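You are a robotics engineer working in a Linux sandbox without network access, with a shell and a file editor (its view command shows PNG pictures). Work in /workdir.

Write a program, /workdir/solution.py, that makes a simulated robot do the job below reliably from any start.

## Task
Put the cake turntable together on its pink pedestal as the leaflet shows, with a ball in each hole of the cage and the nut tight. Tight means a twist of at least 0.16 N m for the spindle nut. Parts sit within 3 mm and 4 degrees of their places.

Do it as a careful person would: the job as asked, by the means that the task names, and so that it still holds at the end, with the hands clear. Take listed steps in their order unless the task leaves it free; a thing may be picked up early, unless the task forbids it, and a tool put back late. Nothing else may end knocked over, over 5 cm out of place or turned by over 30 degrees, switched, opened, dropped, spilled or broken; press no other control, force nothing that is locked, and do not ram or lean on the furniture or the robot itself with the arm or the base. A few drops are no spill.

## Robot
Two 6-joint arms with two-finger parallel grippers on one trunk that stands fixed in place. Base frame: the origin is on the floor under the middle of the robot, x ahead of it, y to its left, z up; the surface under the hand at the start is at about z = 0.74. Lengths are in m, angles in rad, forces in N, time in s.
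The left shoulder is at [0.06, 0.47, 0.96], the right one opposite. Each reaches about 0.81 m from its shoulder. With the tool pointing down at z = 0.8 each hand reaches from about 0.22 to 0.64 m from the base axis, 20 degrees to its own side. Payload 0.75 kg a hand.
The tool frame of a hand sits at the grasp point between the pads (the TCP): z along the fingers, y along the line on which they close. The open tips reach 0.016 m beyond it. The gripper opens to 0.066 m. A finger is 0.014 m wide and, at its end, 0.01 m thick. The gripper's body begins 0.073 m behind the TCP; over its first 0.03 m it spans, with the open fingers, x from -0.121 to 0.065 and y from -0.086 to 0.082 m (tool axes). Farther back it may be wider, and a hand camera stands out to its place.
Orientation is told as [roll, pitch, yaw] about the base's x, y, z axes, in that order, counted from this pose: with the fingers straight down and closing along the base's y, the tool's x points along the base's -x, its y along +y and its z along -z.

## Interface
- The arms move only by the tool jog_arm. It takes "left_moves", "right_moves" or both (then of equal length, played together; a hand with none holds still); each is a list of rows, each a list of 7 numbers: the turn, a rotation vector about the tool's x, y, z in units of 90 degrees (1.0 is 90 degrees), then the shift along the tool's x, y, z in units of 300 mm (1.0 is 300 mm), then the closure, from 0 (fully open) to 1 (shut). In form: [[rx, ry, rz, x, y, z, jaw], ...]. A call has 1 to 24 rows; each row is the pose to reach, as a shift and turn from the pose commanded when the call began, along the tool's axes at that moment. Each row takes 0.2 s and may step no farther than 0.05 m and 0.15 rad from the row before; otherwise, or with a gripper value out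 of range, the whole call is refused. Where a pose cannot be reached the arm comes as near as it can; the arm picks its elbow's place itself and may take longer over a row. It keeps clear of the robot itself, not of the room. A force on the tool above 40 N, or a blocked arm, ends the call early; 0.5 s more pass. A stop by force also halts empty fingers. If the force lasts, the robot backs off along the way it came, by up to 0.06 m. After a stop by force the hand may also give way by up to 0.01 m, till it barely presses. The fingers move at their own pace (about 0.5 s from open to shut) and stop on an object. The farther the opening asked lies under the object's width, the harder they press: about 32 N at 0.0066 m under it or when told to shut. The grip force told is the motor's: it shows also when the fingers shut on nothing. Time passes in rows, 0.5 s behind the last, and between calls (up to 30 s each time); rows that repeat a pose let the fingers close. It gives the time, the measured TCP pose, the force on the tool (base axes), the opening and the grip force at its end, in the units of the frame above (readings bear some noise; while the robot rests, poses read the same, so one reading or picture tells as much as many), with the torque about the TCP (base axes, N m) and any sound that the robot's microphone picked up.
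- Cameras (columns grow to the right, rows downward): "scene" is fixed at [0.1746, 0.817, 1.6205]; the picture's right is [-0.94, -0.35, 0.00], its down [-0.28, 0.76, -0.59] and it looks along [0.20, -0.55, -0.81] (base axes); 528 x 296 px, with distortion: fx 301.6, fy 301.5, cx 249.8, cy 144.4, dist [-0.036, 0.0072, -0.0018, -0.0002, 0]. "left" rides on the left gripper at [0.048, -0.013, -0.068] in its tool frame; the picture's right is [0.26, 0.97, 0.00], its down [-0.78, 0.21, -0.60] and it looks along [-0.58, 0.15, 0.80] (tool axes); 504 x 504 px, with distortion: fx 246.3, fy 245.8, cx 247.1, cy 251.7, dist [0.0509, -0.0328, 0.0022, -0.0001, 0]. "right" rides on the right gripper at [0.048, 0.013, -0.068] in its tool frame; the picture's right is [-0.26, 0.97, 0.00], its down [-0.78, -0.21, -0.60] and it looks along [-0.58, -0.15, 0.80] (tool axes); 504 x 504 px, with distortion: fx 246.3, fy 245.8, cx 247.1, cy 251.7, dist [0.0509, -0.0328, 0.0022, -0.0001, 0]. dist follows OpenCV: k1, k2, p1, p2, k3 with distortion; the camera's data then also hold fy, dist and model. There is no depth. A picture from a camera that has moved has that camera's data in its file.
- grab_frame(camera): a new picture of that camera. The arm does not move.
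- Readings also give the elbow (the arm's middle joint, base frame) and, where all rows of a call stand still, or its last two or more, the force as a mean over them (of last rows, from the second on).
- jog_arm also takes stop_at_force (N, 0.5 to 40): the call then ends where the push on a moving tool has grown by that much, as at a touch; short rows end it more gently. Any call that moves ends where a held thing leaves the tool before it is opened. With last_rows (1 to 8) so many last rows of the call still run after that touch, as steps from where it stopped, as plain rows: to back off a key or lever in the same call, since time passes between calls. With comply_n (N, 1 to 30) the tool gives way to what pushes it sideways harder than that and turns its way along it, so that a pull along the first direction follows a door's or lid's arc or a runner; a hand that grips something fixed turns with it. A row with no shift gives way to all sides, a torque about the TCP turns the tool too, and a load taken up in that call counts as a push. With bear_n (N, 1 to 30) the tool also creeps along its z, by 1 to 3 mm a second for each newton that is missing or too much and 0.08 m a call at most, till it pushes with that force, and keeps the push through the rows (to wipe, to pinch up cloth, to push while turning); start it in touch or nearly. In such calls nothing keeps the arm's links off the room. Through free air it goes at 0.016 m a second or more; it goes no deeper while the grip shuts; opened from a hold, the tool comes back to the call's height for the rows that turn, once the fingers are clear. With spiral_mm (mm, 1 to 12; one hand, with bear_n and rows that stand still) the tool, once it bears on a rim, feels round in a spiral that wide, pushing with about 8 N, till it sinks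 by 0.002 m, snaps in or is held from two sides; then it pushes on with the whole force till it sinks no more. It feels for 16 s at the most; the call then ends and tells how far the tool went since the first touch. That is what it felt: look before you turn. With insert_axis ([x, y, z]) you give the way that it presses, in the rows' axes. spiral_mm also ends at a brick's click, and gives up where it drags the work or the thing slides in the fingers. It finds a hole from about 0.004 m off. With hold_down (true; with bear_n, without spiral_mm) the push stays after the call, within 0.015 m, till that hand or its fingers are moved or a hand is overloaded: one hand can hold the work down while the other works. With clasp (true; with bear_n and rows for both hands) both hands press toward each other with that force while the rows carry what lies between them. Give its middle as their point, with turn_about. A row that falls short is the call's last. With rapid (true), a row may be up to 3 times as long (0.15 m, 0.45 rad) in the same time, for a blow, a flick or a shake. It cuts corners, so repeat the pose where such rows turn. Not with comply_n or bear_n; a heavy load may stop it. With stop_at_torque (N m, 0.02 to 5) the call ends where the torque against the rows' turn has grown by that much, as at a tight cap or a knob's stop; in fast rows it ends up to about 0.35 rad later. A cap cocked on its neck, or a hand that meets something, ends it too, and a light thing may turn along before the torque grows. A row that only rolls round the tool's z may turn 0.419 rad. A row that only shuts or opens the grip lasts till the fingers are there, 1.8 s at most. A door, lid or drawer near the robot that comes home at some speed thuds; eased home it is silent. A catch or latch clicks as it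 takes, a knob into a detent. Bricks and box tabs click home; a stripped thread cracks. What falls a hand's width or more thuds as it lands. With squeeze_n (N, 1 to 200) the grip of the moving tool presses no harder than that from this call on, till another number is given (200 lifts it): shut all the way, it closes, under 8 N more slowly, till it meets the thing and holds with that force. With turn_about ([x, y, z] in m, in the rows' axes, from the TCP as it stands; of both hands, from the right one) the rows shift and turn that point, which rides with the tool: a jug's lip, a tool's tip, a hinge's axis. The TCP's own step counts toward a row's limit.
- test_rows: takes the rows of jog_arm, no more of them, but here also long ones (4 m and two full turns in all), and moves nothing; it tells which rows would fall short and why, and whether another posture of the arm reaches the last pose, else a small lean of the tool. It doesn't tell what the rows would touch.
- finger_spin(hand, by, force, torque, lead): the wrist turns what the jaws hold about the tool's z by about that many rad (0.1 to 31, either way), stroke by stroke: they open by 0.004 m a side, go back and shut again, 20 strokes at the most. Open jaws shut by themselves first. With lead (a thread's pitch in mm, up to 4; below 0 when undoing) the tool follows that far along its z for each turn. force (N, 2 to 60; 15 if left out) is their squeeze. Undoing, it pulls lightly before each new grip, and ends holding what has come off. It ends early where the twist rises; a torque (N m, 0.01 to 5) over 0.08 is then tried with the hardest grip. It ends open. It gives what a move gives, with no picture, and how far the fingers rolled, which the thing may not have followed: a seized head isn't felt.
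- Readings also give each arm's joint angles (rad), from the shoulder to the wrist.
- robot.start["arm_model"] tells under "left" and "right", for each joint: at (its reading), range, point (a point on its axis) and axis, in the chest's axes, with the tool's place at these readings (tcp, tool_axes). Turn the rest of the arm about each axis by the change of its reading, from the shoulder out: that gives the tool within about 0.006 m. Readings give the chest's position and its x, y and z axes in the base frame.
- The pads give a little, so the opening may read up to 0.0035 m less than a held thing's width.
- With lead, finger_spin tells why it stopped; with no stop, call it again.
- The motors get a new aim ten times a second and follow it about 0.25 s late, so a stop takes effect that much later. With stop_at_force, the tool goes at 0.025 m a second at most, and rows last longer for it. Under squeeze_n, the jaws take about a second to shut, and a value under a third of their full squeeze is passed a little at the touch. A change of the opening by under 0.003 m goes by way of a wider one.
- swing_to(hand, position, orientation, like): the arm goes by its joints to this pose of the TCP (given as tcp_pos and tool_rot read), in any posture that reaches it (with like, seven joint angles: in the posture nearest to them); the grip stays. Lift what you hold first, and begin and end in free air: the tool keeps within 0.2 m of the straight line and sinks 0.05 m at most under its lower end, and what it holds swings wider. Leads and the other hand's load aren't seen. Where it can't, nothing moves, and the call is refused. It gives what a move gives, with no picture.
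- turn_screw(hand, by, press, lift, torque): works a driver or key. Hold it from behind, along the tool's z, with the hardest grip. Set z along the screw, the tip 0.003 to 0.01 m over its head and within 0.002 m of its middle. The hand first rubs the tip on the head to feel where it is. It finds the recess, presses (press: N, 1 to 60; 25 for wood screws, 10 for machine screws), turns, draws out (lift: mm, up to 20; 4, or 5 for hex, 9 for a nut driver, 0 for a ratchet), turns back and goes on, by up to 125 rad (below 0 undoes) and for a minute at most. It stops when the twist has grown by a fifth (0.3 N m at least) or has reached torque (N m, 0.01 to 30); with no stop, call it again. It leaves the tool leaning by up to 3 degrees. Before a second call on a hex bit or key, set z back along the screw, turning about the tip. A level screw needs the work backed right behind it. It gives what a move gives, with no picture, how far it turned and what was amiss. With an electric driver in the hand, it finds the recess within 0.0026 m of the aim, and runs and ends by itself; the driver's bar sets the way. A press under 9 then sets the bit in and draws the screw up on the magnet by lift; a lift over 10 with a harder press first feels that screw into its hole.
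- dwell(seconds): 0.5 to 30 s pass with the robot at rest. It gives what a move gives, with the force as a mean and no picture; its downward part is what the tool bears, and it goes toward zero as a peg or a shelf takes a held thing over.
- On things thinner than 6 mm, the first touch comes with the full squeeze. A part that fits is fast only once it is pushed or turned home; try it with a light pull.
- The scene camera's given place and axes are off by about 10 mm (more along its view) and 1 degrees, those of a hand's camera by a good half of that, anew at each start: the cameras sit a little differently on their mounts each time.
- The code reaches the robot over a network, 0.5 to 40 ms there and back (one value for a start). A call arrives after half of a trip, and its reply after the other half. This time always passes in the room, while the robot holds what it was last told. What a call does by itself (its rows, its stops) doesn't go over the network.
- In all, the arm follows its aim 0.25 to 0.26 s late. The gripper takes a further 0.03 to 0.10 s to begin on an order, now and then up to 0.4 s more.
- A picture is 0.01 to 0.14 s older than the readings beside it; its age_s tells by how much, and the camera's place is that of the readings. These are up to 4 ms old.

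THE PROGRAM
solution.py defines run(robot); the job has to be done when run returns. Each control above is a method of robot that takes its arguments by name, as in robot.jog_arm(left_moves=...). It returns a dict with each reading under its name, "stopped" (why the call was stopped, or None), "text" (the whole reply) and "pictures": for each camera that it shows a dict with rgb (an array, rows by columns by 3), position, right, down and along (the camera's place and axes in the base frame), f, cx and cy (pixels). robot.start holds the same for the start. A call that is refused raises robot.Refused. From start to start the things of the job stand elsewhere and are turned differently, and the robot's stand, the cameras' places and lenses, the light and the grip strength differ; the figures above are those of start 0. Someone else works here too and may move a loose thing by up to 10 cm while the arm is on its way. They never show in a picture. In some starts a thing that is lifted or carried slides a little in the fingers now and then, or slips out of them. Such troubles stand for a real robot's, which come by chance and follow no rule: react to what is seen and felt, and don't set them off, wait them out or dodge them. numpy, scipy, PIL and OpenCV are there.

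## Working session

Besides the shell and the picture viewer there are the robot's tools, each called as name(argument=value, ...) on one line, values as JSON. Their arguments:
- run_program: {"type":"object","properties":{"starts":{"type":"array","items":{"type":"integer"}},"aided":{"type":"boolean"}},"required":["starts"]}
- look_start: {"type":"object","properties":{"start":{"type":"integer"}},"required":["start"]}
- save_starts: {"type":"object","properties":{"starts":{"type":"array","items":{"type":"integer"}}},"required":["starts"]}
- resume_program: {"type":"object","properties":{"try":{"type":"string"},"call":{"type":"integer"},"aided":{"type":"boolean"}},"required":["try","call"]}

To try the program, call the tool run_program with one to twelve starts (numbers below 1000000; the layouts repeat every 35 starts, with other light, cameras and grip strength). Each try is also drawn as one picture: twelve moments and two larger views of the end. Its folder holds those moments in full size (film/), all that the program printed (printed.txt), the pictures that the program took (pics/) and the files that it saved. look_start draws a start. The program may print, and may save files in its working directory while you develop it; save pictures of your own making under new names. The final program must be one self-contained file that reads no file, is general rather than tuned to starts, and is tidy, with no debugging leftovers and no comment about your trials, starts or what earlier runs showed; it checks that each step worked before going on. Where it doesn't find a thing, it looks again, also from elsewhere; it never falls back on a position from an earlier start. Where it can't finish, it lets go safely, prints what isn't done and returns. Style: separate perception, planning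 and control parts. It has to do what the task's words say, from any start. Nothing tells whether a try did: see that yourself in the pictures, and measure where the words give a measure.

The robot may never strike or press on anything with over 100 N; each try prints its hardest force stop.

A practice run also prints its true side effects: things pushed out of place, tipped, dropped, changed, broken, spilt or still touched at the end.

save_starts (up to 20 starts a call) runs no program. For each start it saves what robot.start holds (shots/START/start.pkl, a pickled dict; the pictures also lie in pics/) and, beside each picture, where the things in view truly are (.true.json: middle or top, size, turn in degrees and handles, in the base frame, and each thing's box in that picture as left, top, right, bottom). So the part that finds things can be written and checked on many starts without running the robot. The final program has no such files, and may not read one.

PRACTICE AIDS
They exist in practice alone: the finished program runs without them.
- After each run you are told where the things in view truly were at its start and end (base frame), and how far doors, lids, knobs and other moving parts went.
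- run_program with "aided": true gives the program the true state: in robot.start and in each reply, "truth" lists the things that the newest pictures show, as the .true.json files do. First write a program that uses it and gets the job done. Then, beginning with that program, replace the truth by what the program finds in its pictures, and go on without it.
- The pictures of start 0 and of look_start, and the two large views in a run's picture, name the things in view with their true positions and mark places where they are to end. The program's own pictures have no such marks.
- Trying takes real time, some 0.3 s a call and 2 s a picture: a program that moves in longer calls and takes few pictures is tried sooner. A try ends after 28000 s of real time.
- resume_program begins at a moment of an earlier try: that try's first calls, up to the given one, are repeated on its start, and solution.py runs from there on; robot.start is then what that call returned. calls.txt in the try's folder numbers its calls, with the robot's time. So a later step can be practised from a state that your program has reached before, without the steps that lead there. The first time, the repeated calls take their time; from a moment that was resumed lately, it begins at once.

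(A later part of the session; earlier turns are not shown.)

```bash
cd /workdir; cat src/d_control.py | sed -n 1,520p
```

```text
# ======================================================================================================
# Control
# ======================================================================================================

class Arm:
    """Moves one arm to true poses in spite of its soft, sticking joints."""

    SAG = np.array([0, 0.0125, 0.007, 0.015, 0.007, 0])  # how far each joint hangs under its aim, per lever
    PLAY = np.array([0.002, 0.013, 0.007, 0.003, 0.006, 0.003])  # how far each joint trails by friction
    ROLL_STIFFNESS = 7.5  # N m per rad
    CONTACT = 15  # N; a push from below that the joints' friction does not explain

    def __init__(self, robot, hand):
        self.robot, self.hand = robot, hand
        model = robot.start["arm_model"][hand]
        self.chain = Kinematics(np.add(robot.start["chest position"], model["point"][1]), model["axis"][0][2])
        self.jaw, self.trim, self.side, self.anchored = 0.0, np.zeros(6), np.zeros(6), False
        self.read(robot.start)
        self.goal = self.aim = self.joints
        self.camera = Camera(robot.start["pictures"][hand], self.chain, self.joints)

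    def read(self, reply):
        self.reply = reply
        self.joints = np.delete(reply[self.hand + "_joint angles"], 2)
        self.width = reply[self.hand + "_width"]

    @property
    def tool(self):
        return self.chain.true_pose(self.joints)

    def aim_for(self, joints):
        return joints - self.SAG * self.chain.levers(joints) + self.PLAY * self.side - self.trim

    def anchor(self):
        """Rows count from the motors' aim, so this gives them an aim that is known outright."""
        self.goal, self.side = self.joints, np.zeros(6)
        lifted = np.clip(self.joints + [0, -0.02, 0.02, 0, 0, 0], self.chain.LOW + 0.02, self.chain.HIGH - 0.02)
        aim = self.chain.forward(self.aim_for(lifted))
        angles = Rotation.from_matrix(aim[:3, :3] @ DOWN).as_euler("xyz")
        self.read(self.robot.swing_to(hand=self.hand, position=aim[:3, 3].tolist(), orientation=angles.tolist(),
                                      like=list(self.reply[self.hand + "_joint angles"])))
        self.goal, self.aim, self.anchored = self.joints, self.chain.inverse(aim), True

    def follow(self, path):
        """Runs through joint angles."""
        for first in range(0, len(path), 24):
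            origin, rows = inv(self.chain.forward(self.aim)), []
            lead = self.aim - self.goal
            for joints in path[first:first + 24]:
                self.side = np.clip(self.side + (joints - self.goal) / 0.001, -1, 1)
                lead += np.clip(0.6 * (self.aim_for(joints) - joints - lead), -0.012, 0.012)
                self.goal, self.aim = joints, joints + lead
                step = untwist(origin @ self.chain.forward(self.aim))
                rows.append([*map(float, step[3:] / (np.pi / 2)), *map(float, step[:3] / 0.3), self.jaw])
            self.jog(rows)

    def jog(self, rows):
        """Sends the rows. If the arm stops short, they count from where it stands from then on."""
        try:
            self.read(self.robot.jog_arm(**{self.hand + "_moves": rows}))
            reasons = [text for key, text in self.reply.items() if text and (key == "stopped" or "out of reach" in key)]
        except self.robot.Refused as refusal:
            reasons = [refusal]
        if reasons:
            self.goal, self.aim, self.anchored = self.joints, self.joints + self.aim - self.goal, False
            raise Trouble(f"the {self.hand} arm stopped short ({reasons[0]})")

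    def line(self, first, last, pace):
        """Joint angles of the rows along a straight line; it starts and ends slowly."""
        tools = [self.chain.forward(self.chain.between(first, last, share)) for share in np.linspace(0, 1, 5)]
        ways = 4 * np.array([untwist(inv(before) @ after) for before, after in zip(tools, tools[1:])])
        turn = max(norm(ways[:, 3:], axis=1).max(), 0.8 * abs(last - first)[3:].sum())
        count = int(np.ceil(max(norm(ways[0, :3]) / pace, turn / min(0.095, 6 * pace)))) + 2
        steps = np.minimum(1, np.minimum(np.arange(1, count + 1) / 2, np.arange(count, 0, -1) ** 2 / 6))
        return [self.chain.between(first, last, share) for share in np.cumsum(steps) / steps.sum()]

    def move(self, *tools, pace=0.03):
        """Goes through the poses along straight lines, at about this distance a row."""
        path = [self.goal]
        for tool in tools:
            joints = self.chain.joints_for(tool)
            if joints is None:
                raise Trouble(f"the {self.hand} hand does not reach there")
            path += self.line(path[-1], joints, pace)
        self.follow(path[1:])

    def learn(self):
        """Makes up from now on for what the joints fall short of; only for use in free air."""
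        miss = self.joints - self.goal
        self.trim = self.trim + 0.65 * miss * (abs(miss) > 0.0007)

    def set_opening(self, width):
        self.jaw = float(np.clip(1 - width / OPEN, 0, 1))
        self.jog([[0, 0, 0, 0, 0, 0, self.jaw]] * 4)

    def close_on(self, shape):
        """Shuts the fingers; unless they stop at the part's width, opens them again and returns False."""
        self.set_opening(0)
        holds = -0.0045 < self.width - GRIPS[shape].width < 0.0008
        if not holds:
            self.set_opening(GRIPS[shape].opening)
        return holds

    def roll(self, angle):
        """Turns the last joint alone to an angle."""
        turn = angle - self.goal[5]
        shares = np.linspace(0, 1, int(abs(turn) / 0.4) + 2)[1:]
        self.goal, self.aim = (joints + turn * np.eye(6)[5] for joints in (self.goal, self.aim))
        self.jog([[0, 0, float(self.chain.sign * turn * share / (np.pi / 2)), 0, 0, 0, self.jaw] for share in shares])

    def nudge(self, by):
        """Shifts the motors' aim and changes nothing else."""
        before = self.chain.forward(self.aim)
        aim = self.chain.inverse(shifted(before, by))
        self.goal, self.aim = self.goal + aim - self.aim, aim
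        self.jog([[0, 0, 0, *map(float, by @ before[:3, :3] / 0.3), self.jaw]] * 2)

    @property
    def wind_up(self):
        """The twist with which the last joint strains toward smaller angles, its own friction included."""
        return self.ROLL_STIFFNESS * (self.joints[5] - self.aim[5])

    def look(self):
        return Picture(self.camera, self.robot.grab_frame(camera=self.hand)["pictures"][self.hand], self.width)

    def above(self, tool):
        """How far the hand stands above a pose."""
        return self.tool[2, 3] - tool[2, 3]

    def lower(self, tool, heights, free=True):
        """Sinks in stages to these heights above the pose; False as soon as something holds it up.

        The joints keep their direction on the way down, so the hand runs far more truly than it can be
        shifted. In free air each stage makes up for the miss of the one before."""
        for height in heights:
            way = abs(self.above(tool) - height)
            self.move(shifted(tool, height * UP), pace=np.clip(way / 3, 0.002, 0.008))
            felt = self.reply[self.hand + "_wrist_force"][2] > self.CONTACT
            if self.above(tool) - height > (0.0015 if felt else 0.0075 if free else 0.0055):
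                return False
            if free:
                self.learn()
        return True

    def settle(self, tool, heights, tolerance):
        """Sinks to the pose, and anew while the joints stick too far off it; False if something holds the hand up."""
        short = 0
        for attempt in range(6):
            if not self.lower(tool, heights):
                return False
            miss = self.tool[:3, 3] - tool[:3, 3] - heights[-1] * UP
            short += miss[2] > 0.0046
            if norm(miss / tolerance) < 1 + 0.15 * attempt or short == 2:
                break
            self.move(shifted(tool, (heights[-1] + 0.016) * UP), pace=0.008)
            heights = [heights[-1] + 0.006, heights[-1]]
        return short < 2


@dataclass
class Load:
    """A part in a hand, and its pose in the tool's frame."""
    arm: Arm
    thing: Thing
    held: np.ndarray
    way: list  # the hand's way to the part and on into free air
    trail: list  # the poses through which it has been carried since

    def blocker(self):
        return Thing(self.thing.shape, self.arm.tool @ self.held)


class Hands:
    """Moves both hands about the room, looks with them, and takes and leaves parts."""

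    STANDS = {"left": [(0.38, 0.6, 0.2, -0.1), (0.55, 0.52, 0, 0), (0.38, 0.35, -0.2, -0.15),
                       (0.53, 0.25, -0.3, 0.1), (0.38, 0.1, -0.5, -0.1)],
              "right": [(0.38, -0.28, 0, -0.15), (0.55, -0.28, 0, 0), (0.5, -0.1, 0.5, 0.2), (0.36, -0.06, 0.4, -0.1)]}

    def __init__(self, robot, room):
        self.left, self.right = self.arms = [Arm(robot, hand) for hand in ("left", "right")]
        self.room, self.load, self.last_seen, self.searches = room, None, {}, 0

    # ---- moving about

    def go(self, arm, tool):
        points, pace, trail = [BODY, finger_points(arm.width)], 0.03, []
        if self.load and self.load.arm is arm:
            points.append(apply(self.load.held, surface_points(self.load.thing.shape)))
            pace, trail = PACES.get(self.load.thing.shape, pace), self.load.trail
        arm.trim = np.zeros(6)
        way = route(arm.chain, arm.tool, within_reach(arm.chain, tool), np.vstack(points), self.room.things)
        trail += [arm.tool, way[0]]
        arm.move(*way, pace=pace)
        trail += way[1:]

    def park(self, arm):
        rest = pose([0.32, -arm.chain.sign * 0.5, 0.97], attitude(0))
        if norm(arm.tool[:3, 3] - rest[:3, 3]) > 0.03:
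            self.go(arm, rest)

    def travel(self, arm, tool):
        """Takes the hand and its load through free air to a pose, the other hand out of the way."""
        other = self.right if arm is self.left else self.left
        if other.chain.sign * (tool[1, 3] - other.tool[1, 3]) < 0.36:
            self.park(other)
        self.go(arm, tool)

    def rise(self, arm, height):
        arm.trim = np.zeros(6)
        arm.move(within_reach(arm.chain, shifted(arm.chain.true_pose(arm.goal), height * UP)), pace=0.012)

    # ---- looking

    def view(self, arm, tool):
        self.travel(arm, tool)
        return arm.look()

    def sweep(self, arm, turn=0.0):
        """Pictures of the arm's half of the table, from well above everything on it."""
        return [self.view(arm, pose([x, y, 0.98], attitude(heading + turn, lean)))
                for x, y, heading, lean in self.STANDS[arm.hand]]

    def nearest_arm(self, spot):
        return min(self.arms, key=lambda arm: norm(arm.chain.shoulder - spot))

    def views_round(self, spot, turns=(-1.2, 0, 1.2), arm=None):
        """Yields pictures of a spot from above and from several sides."""
        arm = arm or self.nearest_arm(spot)
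        for turn in turns:
            tool = viewpoint(arm.chain, np.r_[spot[:2], 0.78], turn, 0.15 * abs(turn))
            if tool is not None and tool[2, 3] > 0.91 and tool[0, 3] < 0.58:
                yield self.view(arm, tool)

    def look_round(self, *where):
        return list(self.views_round(*where))

    def locate(self, shape):
        """A loose part of this kind.

        If none is known it is sought where one was last seen, then everywhere, and at last under the platter."""
        room, spot = self.room, self.last_seen.pop(shape, None)
        if spot is not None:
            room.find(shape, self.look_round(spot), (spot, 0.16), fallen=True)
        if not room.loose(shape):
            self.searches += 1
            turn = (0.0, -0.6, 0.6)[self.searches % 3]
            room.find(shape, self.sweep(self.left, turn) + self.sweep(self.right, turn), fallen=True)
        if not room.loose(shape) and self.searches == 2 and room.loose(PLATTER):
            spot = self.set_platter_aside()
            room.find(shape, self.look_round(spot), (spot, 0.16), fallen=True)
        if not room.loose(shape):
            raise Trouble(f"no {shape.name} can be found")
        self.searches = 0
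        return min(room.loose(shape), key=lambda thing: norm(thing.spot - room.on_axis(0)))

    def miss(self, thing, how="is not where it was"):
        """Notes that a thing is not where it should be, so that it will be sought."""
        if thing.shape is not PEDESTAL:
            self.room.things = self.room.besides(thing)
            self.room.false_spots.append(thing.spot)
        self.last_seen[thing.shape] = thing.spot
        raise Trouble(f"the {thing.shape.name} {how}")

    def check_stack(self, picture):
        if not self.room.refit_stack(picture, [self.load.blocker()] if self.load else []):
            self.miss(self.room.built_in(PEDESTAL))

    def check_load(self):
        """Looks how the part sits in the fingers now, and returns the picture."""
        picture = self.load.arm.look()
        held = fit_held(self.load.thing.shape, self.load.held, picture)
        self.load.held = self.load.held if held is None else held
        return picture

    # ---- taking and leaving parts

    def reach_round(self, arm, thing, tool):
        """Brings the open fingers down round a thing, measuring it on the way; returns the corrected grasp."""
        grip = GRIPS[thing.shape]
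        arm.jaw = 1 - grip.opening / OPEN
        clear = thing.shape.height - grip.height + 0.015
        self.travel(arm, shifted(tool, (clear + 0.03) * UP))
        crowded = clearance(apply(tool, finger_points(grip.opening)), self.room.besides(thing)) < 0.004
        for heights, tolerance in (([clear], 0.01), ([clear / 3, 0.003, 0] if crowded else [clear / 3, 0], 0.0022)):
            before = thing.place
            if thing.fitted:
                self.check_stack(arm.look())
            elif not self.room.refit(thing, arm.look()):
                self.miss(thing)
            tool = thing.place @ inv(before) @ tool if thing.lying else shifted(tool, thing.spot - before[:3, 3])
            if not arm.settle(tool, heights, tolerance):
                if arm.above(tool) > min(0.0068, thing.shape.height - grip.height - 0.0027):
                    raise Trouble(f"the fingers met something beside the {thing.shape.name}")
                arm.trim = np.zeros(6)  # the fingers rest on something, but reach far enough down the part
                arm.move(shifted(tool, max(0, arm.above(tool) - 0.003) * UP), pace=0.003)
        return tool

    def take(self, arm, thing, tool):
        tool = self.reach_round(arm, thing, tool)
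        if not arm.close_on(thing.shape):
            self.miss(thing)
        held = inv(arm.tool) @ thing.place
        held = thing.shape.turned_over(held) if held[2, 2] > 0 else held
        self.room.things.remove(thing)
        over = within_reach(arm.chain, shifted(tool, 0.04 * UP))
        self.load = Load(arm, thing, shifted(held, [0, -held[1, 3], 0]), [over, tool, over], [])
        arm.move(over, pace=0.012)

    def slide_stack(self, shift):
        """Draws the turntable over the table by its topmost narrow part."""
        arm, room = self.left, self.room
        handle = next(filter(None, map(room.built_in, (NUT, DISC, BUSH, PEDESTAL))))
        _, tool = best_grasp(arm.chain, handle.shape, handle.spot, room.besides(handle))
        if tool is None:
            raise Trouble("the hand cannot take hold of the turntable")
        tool = self.reach_round(arm, handle, tool)
        if not arm.close_on(handle.shape):
            self.miss(room.built_in(PEDESTAL))
        start = arm.tool
        arm.move(shifted(tool, shift), pace=0.003)
        arm.move(arm.tool, pace=0.003)
        room.move_stack(room.on_axis(0) + (arm.tool - start)[:3, 3] * [1, 1, 0])
        arm.set_opening(GRIPS[handle.shape].opening)
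        self.rise(arm, 0.08)
        self.check_stack(arm.look())

    def bring_stack_nearer(self):
        shift = shift_nearer(self.left.chain, self.room.on_axis(0), self.room.things)
        if shift is not None:
            self.slide_stack(shift)

    def tip_over(self, nut):
        """Pushes a nut that stands on its edge over on to its face."""
        others, middle = self.room.besides(nut), apply(nut.place, NUT.height / 2 * UP)
        way = max(nut.place[:3, 2], -nut.place[:3, 2], key=lambda way: clearance(middle[None] + 0.03 * way, others))
        _, tool, arm = min(((*best_grasp(arm.chain, BALL, middle - 0.03 * way + 0.003 * UP, others), arm)
                            for arm in self.arms), key=lambda plan: plan[0])
        if tool is None:
            raise Trouble("no hand can tip the nut over")
        arm.jaw = 0.98
        self.travel(arm, shifted(tool, 0.03 * UP))
        arm.lower(tool, [0.01, 0])
        arm.move(shifted(tool, 0.03 * way), pace=0.003)
        arm.jaw = 1 - GRIPS[NUT].opening / OPEN
        self.rise(arm, 0.05)
        self.room.things, self.last_seen[NUT] = others, middle

    def let_go(self, place, opening, fitted):
        arm, thing = self.load.arm, self.load.thing
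        self.load, thing.place, thing.fitted = None, place, fitted
        self.room.things.append(thing)
        arm.set_opening(opening)

    def leave(self, spot, fitted):
        """Lets the load go where it stands, and draws the hand up."""
        arm = self.load.arm
        self.let_go(pose(spot), GRIPS[self.load.thing.shape].opening, fitted)
        self.rise(arm, 0.045)

    def put_back(self):
        """Returns the load to where it was taken, by the way that it came."""
        arm, thing, (away, *way) = self.load.arm, self.load.thing, self.load.way
        arm.move(*self.load.trail[::-1], way[-1], pace=0.02)
        self.load.trail = []
        arm.move(*way[-2::-1], pace=0.005)
        self.let_go(thing.place, GRIPS[thing.shape].opening if thing.shape in GRIPS else OPEN, False)
        arm.move(away, pace=0.008)

    def fetch(self, shape, spot, arms=None, leans=LEANS):
        """Gets a part into the hand that can best bring it to a spot on the turntable, by a relay if need be."""
        if self.load and self.load.thing.shape is not shape:
            self.put_back()
        offset = spot - self.room.on_axis(0)
        for _ in range(4):
            if self.load:
                return self.load.arm
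            thing, spot = self.locate(shape), self.room.on_axis(0) + offset
            if thing.lying and shape is NUT:
                self.tip_over(thing)
                continue
            cost, tool, arm = min(((*best_transfer(arm.chain, thing, spot, self.room.things, leans), arm)
                                   for arm in arms or self.arms), key=lambda plan: plan[0])
            relay = self.plan_relay(thing, spot, leans) if cost > 0.6 else None
            if relay and relay[0] < cost:
                self.take(relay[1], thing, relay[2])
                self.set_down(relay[3])
            elif np.isfinite(cost):
                if shape is DISC:
                    self.preview(arm, inv(tool) @ thing.place, spot)
                self.take(arm, thing, tool)
            else:
                self.clear_way(thing)
        if not self.load:
            raise Trouble(f"the {shape.name} has not come to hand")
        return self.load.arm

    def clear_way(self, thing):
        """Moves the turntable or the platter if they keep both hands from a part."""
        def cost_with(things):
            return min(best_transfer(arm.chain, thing, thing.spot, things)[0] for arm in self.arms)

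        others, shift = self.room.besides(thing), None
        if np.isfinite(cost_with([other for other in others if not other.fitted])):
            shift = shift_clear(self.left.chain, self.room.things, thing, cost_with)
        if shift is not None:
            self.slide_stack(shift)
        elif any(norm(platter.spot - thing.spot) < 0.15 for platter in self.room.loose(PLATTER)):
            self.set_platter_aside()
        else:
            self.miss(thing, "is out of reach")

    def preview(self, arm, held, spot):
        """Measures the turntable from the very posture in which a wide load will later hide it."""
        _, tool = best_placing(arm.chain, held, spot, GRIPS[DISC], self.room.things)
        if tool is not None:
            self.check_stack(self.view(arm, shifted(tool, 0.06 * UP)))

    def plan_relay(self, thing, spot, leans):
        """The cost, the arm, its grasp and the spot for first setting a part down within easier reach."""
        others, taker, options = self.room.besides(thing), self.nearest_arm(spot), []
        giver = min(self.arms, key=lambda arm: best_grasp(arm.chain, thing.shape, thing.spot, others)[0])
        for middle in relay_spots(thing, giver.chain, taker.chain, self.room.things):
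            first, tool = best_transfer(giver.chain, thing, middle, self.room.things)
            second, _ = best_transfer(taker.chain, Thing(thing.shape, pose(middle)), spot, others, leans)
            options.append((0.5 + 0.3 * first + second, giver, tool, middle))
        return min(options, key=lambda option: option[0], default=None)

    def placing(self, spot, rotation=None):
        """The tool's pose that stands the load on the spot, turned as little as may be from a given one."""
        chain, shape, held = self.load.arm.chain, self.load.thing.shape, self.load.held
        if rotation is None:
            cost, tool = (best_grasp(chain, BALL, spot, self.room.things) if shape is BALL else
                          best_placing(chain, held, spot, GRIPS[shape], self.room.things))
            if not np.isfinite(cost):
                raise Trouble(f"the {self.load.arm.hand} hand cannot stand the {shape.name} there")
            rotation = tool[:3, :3]
        if shape in (BALL, NUT):
            middle = shape.height / 2 * UP
            return pose(spot + middle - rotation @ apply(held, middle), rotation)
        turned = rotation @ held[:3, :3]
        return pose(spot, rot_z(np.arctan2(turned[1, 0], turned[0, 0]))) @ inv(held)

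    def set_down(self, spot):
        arm, tool = self.load.arm, self.placing(spot)
        self.travel(arm, shifted(tool, 0.035 * UP))
        self.check_load()
        tool = self.placing(spot, tool[:3, :3])
        arm.lower(tool, [0.012, 0.004])
        arm.lower(tool, [-0.001], free=False)
        self.leave(spot, False)

    def drop_in(self, index):
        """Lets the held ball go in the mouth of a pocket; the fingertips stay above the cage."""
        arm, room = self.load.arm, self.room
        tool = self.placing(room.pocket(index) + 0.0062 * UP)
        picture = self.view_with_load(shifted(tool, 0.04 * UP))
        if not room.inspect_cage(picture, [self.load.blocker()]):
            self.check_stack(picture)
        if room.filled[index]:
            raise Trouble("the pocket holds a ball already")
        tool = self.placing(room.pocket(index) + 0.0062 * UP, tool[:3, :3])
        room.filled[index] = True
        if not arm.settle(tool, [0.015, 0.005, 0], 0.0025):
            raise Trouble("something is in the pocket already")
        self.leave(room.pocket(index), True)

    def view_with_load(self, tool):
        self.travel(self.load.arm, tool)
        return self.check_load()

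    def thread_on(self, rest, entry, rotation=None):
        """Lowers the load over the spindle to its seat; entry is the height at which the fit gets close."""
        arm, room, name = self.load.arm, self.room, self.load.thing.shape.name
        tool = self.placing(room.on_axis(rest), rotation)
        self.check_stack(self.view_with_load(shifted(tool, (THREAD_TOP - rest + 0.03) * UP)))
        tool = self.placing(room.on_axis(rest), tool[:3, :3])
        arm.lower(tool, [THREAD_TOP - rest + 0.012])
        for nudge in (0 * UP, 0 * UP, *0.001 * compass(4), *0.002 * compass(4, 0.8)):
            self.check_stack(self.check_load())
            tool = self.placing(room.on_axis(rest) + nudge, tool[:3, :3])
            depths = [*np.arange(entry - rest - 0.005, 0.002, -0.006), -0.0015]
            if arm.settle(tool, [THREAD_TOP - rest + 0.005, entry - rest + 0.002], np.array([0.001, 0.001, 0.003])):
                arm.lower(tool, depths, free=False)
                if arm.above(tool) < min(0.01, 0.55 * (entry - rest)):
                    return
            arm.move(shifted(tool, (THREAD_TOP - rest + 0.014) * UP), pace=0.008)
        raise Trouble(f"the {name} does not go on the spindle")

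    # ---- the nut

    def catch_thread(self):
        """Gives the held nut its first turn and lets it go; if it is seen off the thread, turns it back instead."""
        arm, room, astray = self.load.arm, self.room, False
        try:
            self.stroke(arm)
            self.check_stack(self.check_load())
            off = self.load.blocker().spot - room.on_axis(NUT_START - PITCH)
            astray = max(norm(off[:2]), off[2]) > 0.0028
        finally:
            if not astray:
                self.leave(room.on_axis(NUT_START - PITCH), True)
        if astray:
            arm.roll(STROKE + 0.1)
            raise Trouble("the nut has not caught the thread")

    def screw_down(self, nut):
        """Turns the nut stroke by stroke till it stands the twist."""
        arm, room, opening = self.left, self.room, GRIPS[NUT].opening
        rotation = nut_attitude(arm.chain, nut.spot, -STROKE)
        arm.jaw = 1 - opening / OPEN
        self.check_stack(self.view(arm, shifted(grasp_pose(NUT, nut.spot, rotation), 0.025 * UP)))
        arm.settle(grasp_pose(NUT, nut.spot, rotation), [0.014, 0.006, 0.002], 0.002)
        for _ in range(12):
            self.check_stack(arm.look())
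            self.wind_back(arm, grasp_pose(NUT, nut.spot, rotation))
            if not arm.close_on(NUT):
                raise Trouble("the fingers did not close on the nut")
```

```bash
cd /workdir; sed -n 520,667p src/d_control.py; cat src/e_job.py
```

```text
                raise Trouble("the fingers did not close on the nut")
            tight = self.stroke(arm)
            arm.set_opening(opening)
            nut.place[2, 3] = max(room.on_axis(NUT_SEAT)[2], nut.spot[2] - PITCH * STROKE / np.pi)
            if tight:
                return self.rise(arm, 0.035)
        raise Trouble("the nut does not get tight")

    @staticmethod
    def wind_back(arm, tool):
        """Rolls the open hand back and centres it on the nut; rolling shakes the joints loose, so they follow."""
        for attempt in range(5):
            arm.nudge(np.clip(0.8 * (tool[:3, 3] - arm.tool[:3, 3]), -0.004, 0.004))
            if attempt:
                arm.roll(0)
            arm.roll(STROKE)
            if norm((tool[:3, 3] - arm.tool[:3, 3]) / [0.001, 0.001, 0.0025]) < 1 + 0.2 * attempt:
                break

    @staticmethod
    def stroke(arm):
        """Turns the held nut in steps that shrink as it resists, pressing the pedestal down; True once it is tight."""
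        arm.nudge(-0.005 * UP)
        firm = 0
        while arm.goal[5] > 0.01 - STROKE and arm.wind_up < TIGHT and firm < 4:
            arm.roll(max(-STROKE, arm.goal[5] - min(0.27, (TIGHT + 0.05 - arm.wind_up) / 1.2)))
            firm += arm.wind_up > FIRM
        tight = arm.wind_up >= TIGHT or firm == 4
        arm.roll(arm.joints[5])
        arm.nudge(0.004 * UP)
        return tight

    # ---- the platter

    def plan_pinch(self, to_stand=False):
        """Looks at the loose platter; returns it, and the side, bearing, dip and depth of the best pinch."""
        arm, room, platter = self.left, self.room, self.locate(PLATTER)
        if not room.refit(platter, self.view(arm, viewpoint(arm.chain, platter.spot + 0.039 * UP)), 0.004):
            self.miss(platter)
        gap = SKIRT if to_stand else SKIRT + platter.spot[2] - floor_at(platter.spot, room.things)
        return platter, *best_rim_grasp(arm.chain, platter.spot, room.on_axis(HUB_TOP), gap, room.besides(platter))

    def take_platter(self, platter, bearing, dip, depth):
        """Pinches the rim from the side and lifts the platter."""
        arm, room = self.left, self.room
        others, hub = room.besides(platter), room.on_axis(HUB_TOP)
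        back, *_ = rim_way(platter.spot, bearing, dip, depth, others)
        arm.jaw = 0.0
        self.travel(arm, shifted(back, 0.03 * UP))
        arm.lower(back, [0.01, 0])
        found = fit(PLATTER_SIDE, platter.place, [arm.look()], [0.003, 0.003, 0.003, 0.02, 0.02, 1e-4], WIDE)
        if found.share < 0.35:
            self.miss(platter)
        spot = apply(found.place, rot_z(bearing) @ RIM) - rot_z(bearing) @ RIM
        back, tool, *lift = way = rim_way(spot, bearing, dip, depth, others)
        arm.move(tool @ pose([0, 0, -depth - 0.004]), pace=0.006)
        arm.learn()
        arm.move(tool, pace=0.006)
        arm.set_opening(0)
        if arm.width < 0.008:
            arm.set_opening(OPEN)
            arm.move(back, pace=0.008)
            raise Trouble("the fingers did not close on the platter")
        room.things, self.load = others, Load(arm, platter, hanging(depth), way, [])
        arm.move(*lift, pace=0.006)
        self.check_load()
        arm.move(platter_hold(self.load.held, np.r_[spot[:2], hub[2]], -0.04, bearing, others), pace=0.012)

    def set_platter_aside(self):
        """Stands the platter somewhere else, and returns the spot that it has covered."""
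        arm, (platter, side, bearing, dip, depth) = self.left, self.plan_pinch(to_stand=True)
        spot, way = parking(arm.chain, platter.spot, side, dip, depth, self.room.besides(platter))
        self.take_platter(platter, bearing, dip, depth)
        self.travel(arm, way[-1])
        self.load = Load(arm, Thing(PLATTER, pose(spot)), self.load.held, way, [])
        self.put_back()
        return platter.spot

    def engage_platter(self, bearing, short):
        """Lowers the socket over the hub, aimed short by so much; False if it stays up on the hub's edge."""
        arm, room, tolerance = self.left, self.room, np.array([0.0015, 0.0015, 0.004])

        def hold(engaged):
            hub = room.on_axis(HUB_TOP) - rot_z(bearing) @ [short, 0, 0]
            return platter_hold(self.load.held, hub, engaged, bearing, room.things)

        arm.lower(hold(-0.024), [0.006, 0])
        self.check_stack(self.check_load())
        for _ in range(2):
            if not arm.settle(hold(-0.004), [0.012, 0.004, 0], tolerance):
                return False
            self.check_stack(self.check_load())
            if norm((hold(-0.004) - arm.tool)[:2, 3]) < 0.002:
                break
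        for engaged in (0.004, 0.01, HUB_TOP - PLATTER_SEAT):
            arm.move(hold(engaged), pace=0.003)
            if arm.above(hold(engaged)) > 0.0075:
                return False
        self.check_load()
        return norm(self.load.blocker().spot - room.on_axis(PLATTER_SEAT)) < 0.012

    def lay_platter(self):
        """Puts the platter's socket over the disc's hub, lets go and draws the hand out sideways.

        A socket that lands short of the hub tips onto it, one that lands beyond tips away from it."""
        arm, room = self.left, self.room
        side = -np.sign(arm.joints[3])
        cost, bearing = best_platter_placing(arm.chain, self.load.held, room.on_axis(HUB_TOP), side, room.things)
        if not np.isfinite(cost):
            raise Trouble("there is no room to lay the platter on")
        for short in (0.0008, 0.003, -0.0012):
            over = platter_hold(self.load.held, room.on_axis(HUB_TOP), -0.04, bearing, room.things)
            self.check_stack(self.view_with_load(over))
            if self.engage_platter(bearing, short):
                break
            self.rise(arm, 0.03)
            self.check_load()
        else:
            raise Trouble("the platter does not go over the hub")
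        level, out = platter_release(self.load.held, room.on_axis(HUB_TOP), bearing)
        arm.move(level, pace=0.004)
        if arm.above(level) > 0.008 or arm.width > 0.017:
            raise Trouble("the platter is not down on the disc")
        self.let_go(pose(room.on_axis(PLATTER_SEAT)), 0.038, True)
        arm.move(out, pace=0.008)
        self.rise(arm, 0.06)

    # ---- after a trouble

    def recover(self, regrasp=False):
        """Gets both hands into free air, and notes a part that has left the fingers."""
        load = self.load
        if load and load.arm.width < 0.006:
            self.last_seen[load.thing.shape], self.load = load.blocker().spot, None
        for arm in self.arms:
            if arm.jaw == 1 and not self.load:
                arm.set_opening(GRIPS[NUT].opening)
            if arm.tool[2, 3] < 0.9:
                self.rise(arm, 0.04)
            if not arm.anchored or abs(arm.joints - arm.goal).max() > 0.035:
                arm.anchor()
        if self.load and (regrasp or PEDESTAL in self.last_seen):
            self.put_back()
        if PEDESTAL in self.last_seen:
            spot = self.last_seen.pop(PEDESTAL)
            self.room.find_stack(self.look_round(spot))
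            if norm(self.room.on_axis(0) - spot) > 0.02:
                self.bring_stack_nearer()


# ======================================================================================================
# The job
# ======================================================================================================

class Job:
    """The leaflet's steps. Each one checks its result, and can be begun again after a trouble."""

    ATTEMPTS = 8
    CLOSE_LOOKS = {"left": ((PEDESTAL, (-1.2, 0, 1.3)), (CAGE, (0,)), (PLATTER, (0.8,))),
                   "right": ((CAGE, (1.2, 0, -1.3)), (DISC, (0.5,)), (PEDESTAL, (0,)))}

    def __init__(self, robot):
        self.room = Room()
        self.hands = Hands(robot, self.room)

    def steps(self):
        return [("finding the parts", self.survey), ("bringing the pedestal within reach", self.hands.bring_stack_nearer),
                ("the bush", self.fit_bush), ("the cage", self.fit_cage),
                *[(f"ball {number}", self.add_ball) for number in range(1, len(POCKETS) + 1)],
                ("a ball in each hole", self.complete_cage), ("the disc", self.fit_disc),
                ("starting the nut", self.start_nut), ("tightening the nut", self.tighten_nut),
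                ("the platter", self.fit_platter)]

    def persist(self, step):
        """Tries a step till it has worked; False if it never does."""
        for attempt in range(self.ATTEMPTS):
            try:
                if attempt:
                    self.hands.recover(regrasp=attempt > 1)
                step()
                return True
            except Exception as trouble:  # whatever goes wrong, the hands must still end empty and clear
                print(f"Trouble: {trouble}.")
        return False

    def survey(self):
        """Looks the table over, and calibrates both arms on the large parts that they see."""
        hands, room, pictures = self.hands, self.room, []
        for arm in hands.arms:
            arm.anchor()
        for arm in hands.arms:
            swept = hands.sweep(arm)
            arm.camera.balance([picture.raw for picture in swept])
            calibrate_mount(arm.camera, swept)
            room.note_landmarks(swept)
            pictures += swept
            for shape, turns in self.CLOSE_LOOKS[arm.hand]:
                spot = room.sighted(shape)
                close = [] if spot is None else hands.look_round(spot, turns, arm)
                room.note_landmarks(close)
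                pictures += close
        if room.sighted(PEDESTAL) is None:
            raise Trouble("the pedestal cannot be found")
        room.furnish([arm.camera for arm in hands.arms], pictures)

    def inspect_seat(self, thing, height, picture, tolerance):
        """Whether a part sits on its seat, and where else it shows; in doubt it is looked at from other sides."""
        room, elsewhere = self.room, None
        for view in itertools.chain([picture], self.hands.views_round(room.on_axis(height), (0, -1.2, 1.2))):
            if thing.shape is not PLATTER:
                self.hands.check_stack(view)
            seat = thing.place = pose(room.on_axis(height))
            found = room.refit(thing, view, 0.005)
            seen, thing.place = thing.place, seat
            off = (seen - seat)[:3, 3]
            if found and max(norm(off[:2]), off[2]) < tolerance and seen[2, 2] > np.cos(0.08):
                return True, None
            elsewhere = seen if found else elsewhere
        return False, elsewhere

    def confirm(self, shape, height, picture, tolerance=0.004):
        """Checks that a part sits on its seat; if not, it counts as loose again."""
        thing = self.room.built_in(shape)
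        seated, elsewhere = self.inspect_seat(thing, height, picture, tolerance)
        if not seated:
            if elsewhere is None:
                self.hands.miss(thing)
            thing.place, thing.fitted = elsewhere, False
            raise Trouble(f"the {shape.name} is not on its seat")

    def fit_part(self, shape, rest, entry):
        if not self.room.built_in(shape):
            arm = self.hands.fetch(shape, self.room.on_axis(rest))
            self.hands.thread_on(rest, entry)
            self.hands.leave(self.room.on_axis(rest), True)
            self.confirm(shape, rest, arm.look())

    def fit_bush(self):
        self.fit_part(BUSH, RACE, THREAD_TOP)

    def fit_cage(self):
        self.fit_part(CAGE, RACE, SHOULDER)

    def fit_disc(self):
        self.fit_part(DISC, DISC_SEAT, SHOULDER)

    def count_balls(self):
        arm = self.hands.nearest_arm(self.room.on_axis(0))
        picture = self.hands.view(arm, viewpoint(arm.chain, self.room.on_axis(RACE), distance=0.15))
        if not self.room.inspect_cage(picture, margin=0.0):
            self.hands.check_stack(picture)
            raise Trouble("the cage's holes do not show")
        return sum(self.room.filled)

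    def add_ball(self):
        hands, room = self.hands, self.room
        if not any(room.filled) and not hands.load:
            self.count_balls()
        if not all(room.filled):
            index = room.filled.index(False)
            arm = hands.fetch(BALL, room.pocket(index) + 0.0062 * UP)
            hands.drop_in(index)
            room.inspect_cage(arm.look())
            if not room.filled[index]:
                hands.last_seen[BALL] = room.pocket(index)
                raise Trouble("the ball did not stay in its hole")

    def complete_cage(self):
        if self.hands.load or self.count_balls() < len(POCKETS):
            self.add_ball()
            if self.count_balls() < len(POCKETS):
                raise Trouble("a hole of the cage is still empty")

    def start_nut(self):
        hands, room, arm = self.hands, self.room, self.hands.left
        if not room.built_in(NUT):
            hands.fetch(NUT, room.on_axis(NUT_START), [arm], [0.0])
            hands.thread_on(NUT_START, THREAD_TOP, nut_attitude(arm.chain, room.on_axis(NUT_START), STROKE))
            hands.catch_thread()
            self.confirm(NUT, NUT_START - PITCH, arm.look())

    def tighten_nut(self):
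        self.start_nut()
        nut = self.room.built_in(NUT)
        self.hands.screw_down(nut)
        nut.place = pose(self.room.on_axis(NUT_SEAT))
        if not self.inspect_seat(nut, NUT_SEAT, self.hands.left.look(), 0.003)[0]:
            raise Trouble("the nut is not down on the bush")

    def fit_platter(self):
        hands, room, arm = self.hands, self.room, self.hands.left
        if not room.built_in(PLATTER):
            if not hands.load:
                platter, _, *pinch = hands.plan_pinch()
                hands.take_platter(platter, *pinch)
            hands.lay_platter()
        picture = hands.view(arm, viewpoint(arm.chain, room.on_axis(PLATTER_SEAT + PLATTER.height)))
        self.confirm(PLATTER, PLATTER_SEAT, picture, 0.009)

    def withdraw(self):
        self.hands.recover(regrasp=True)
        for arm in self.hands.arms:
            self.hands.park(arm)


def run(robot):
    job = Job(robot)
    steps = job.steps()
    while steps and job.persist(steps[0][1]):
        steps.pop(0)
    job.persist(job.withdraw)
    print("Not done: " + ", ".join(name for name, _ in steps) + "." if steps else "The turntable is together.")
```

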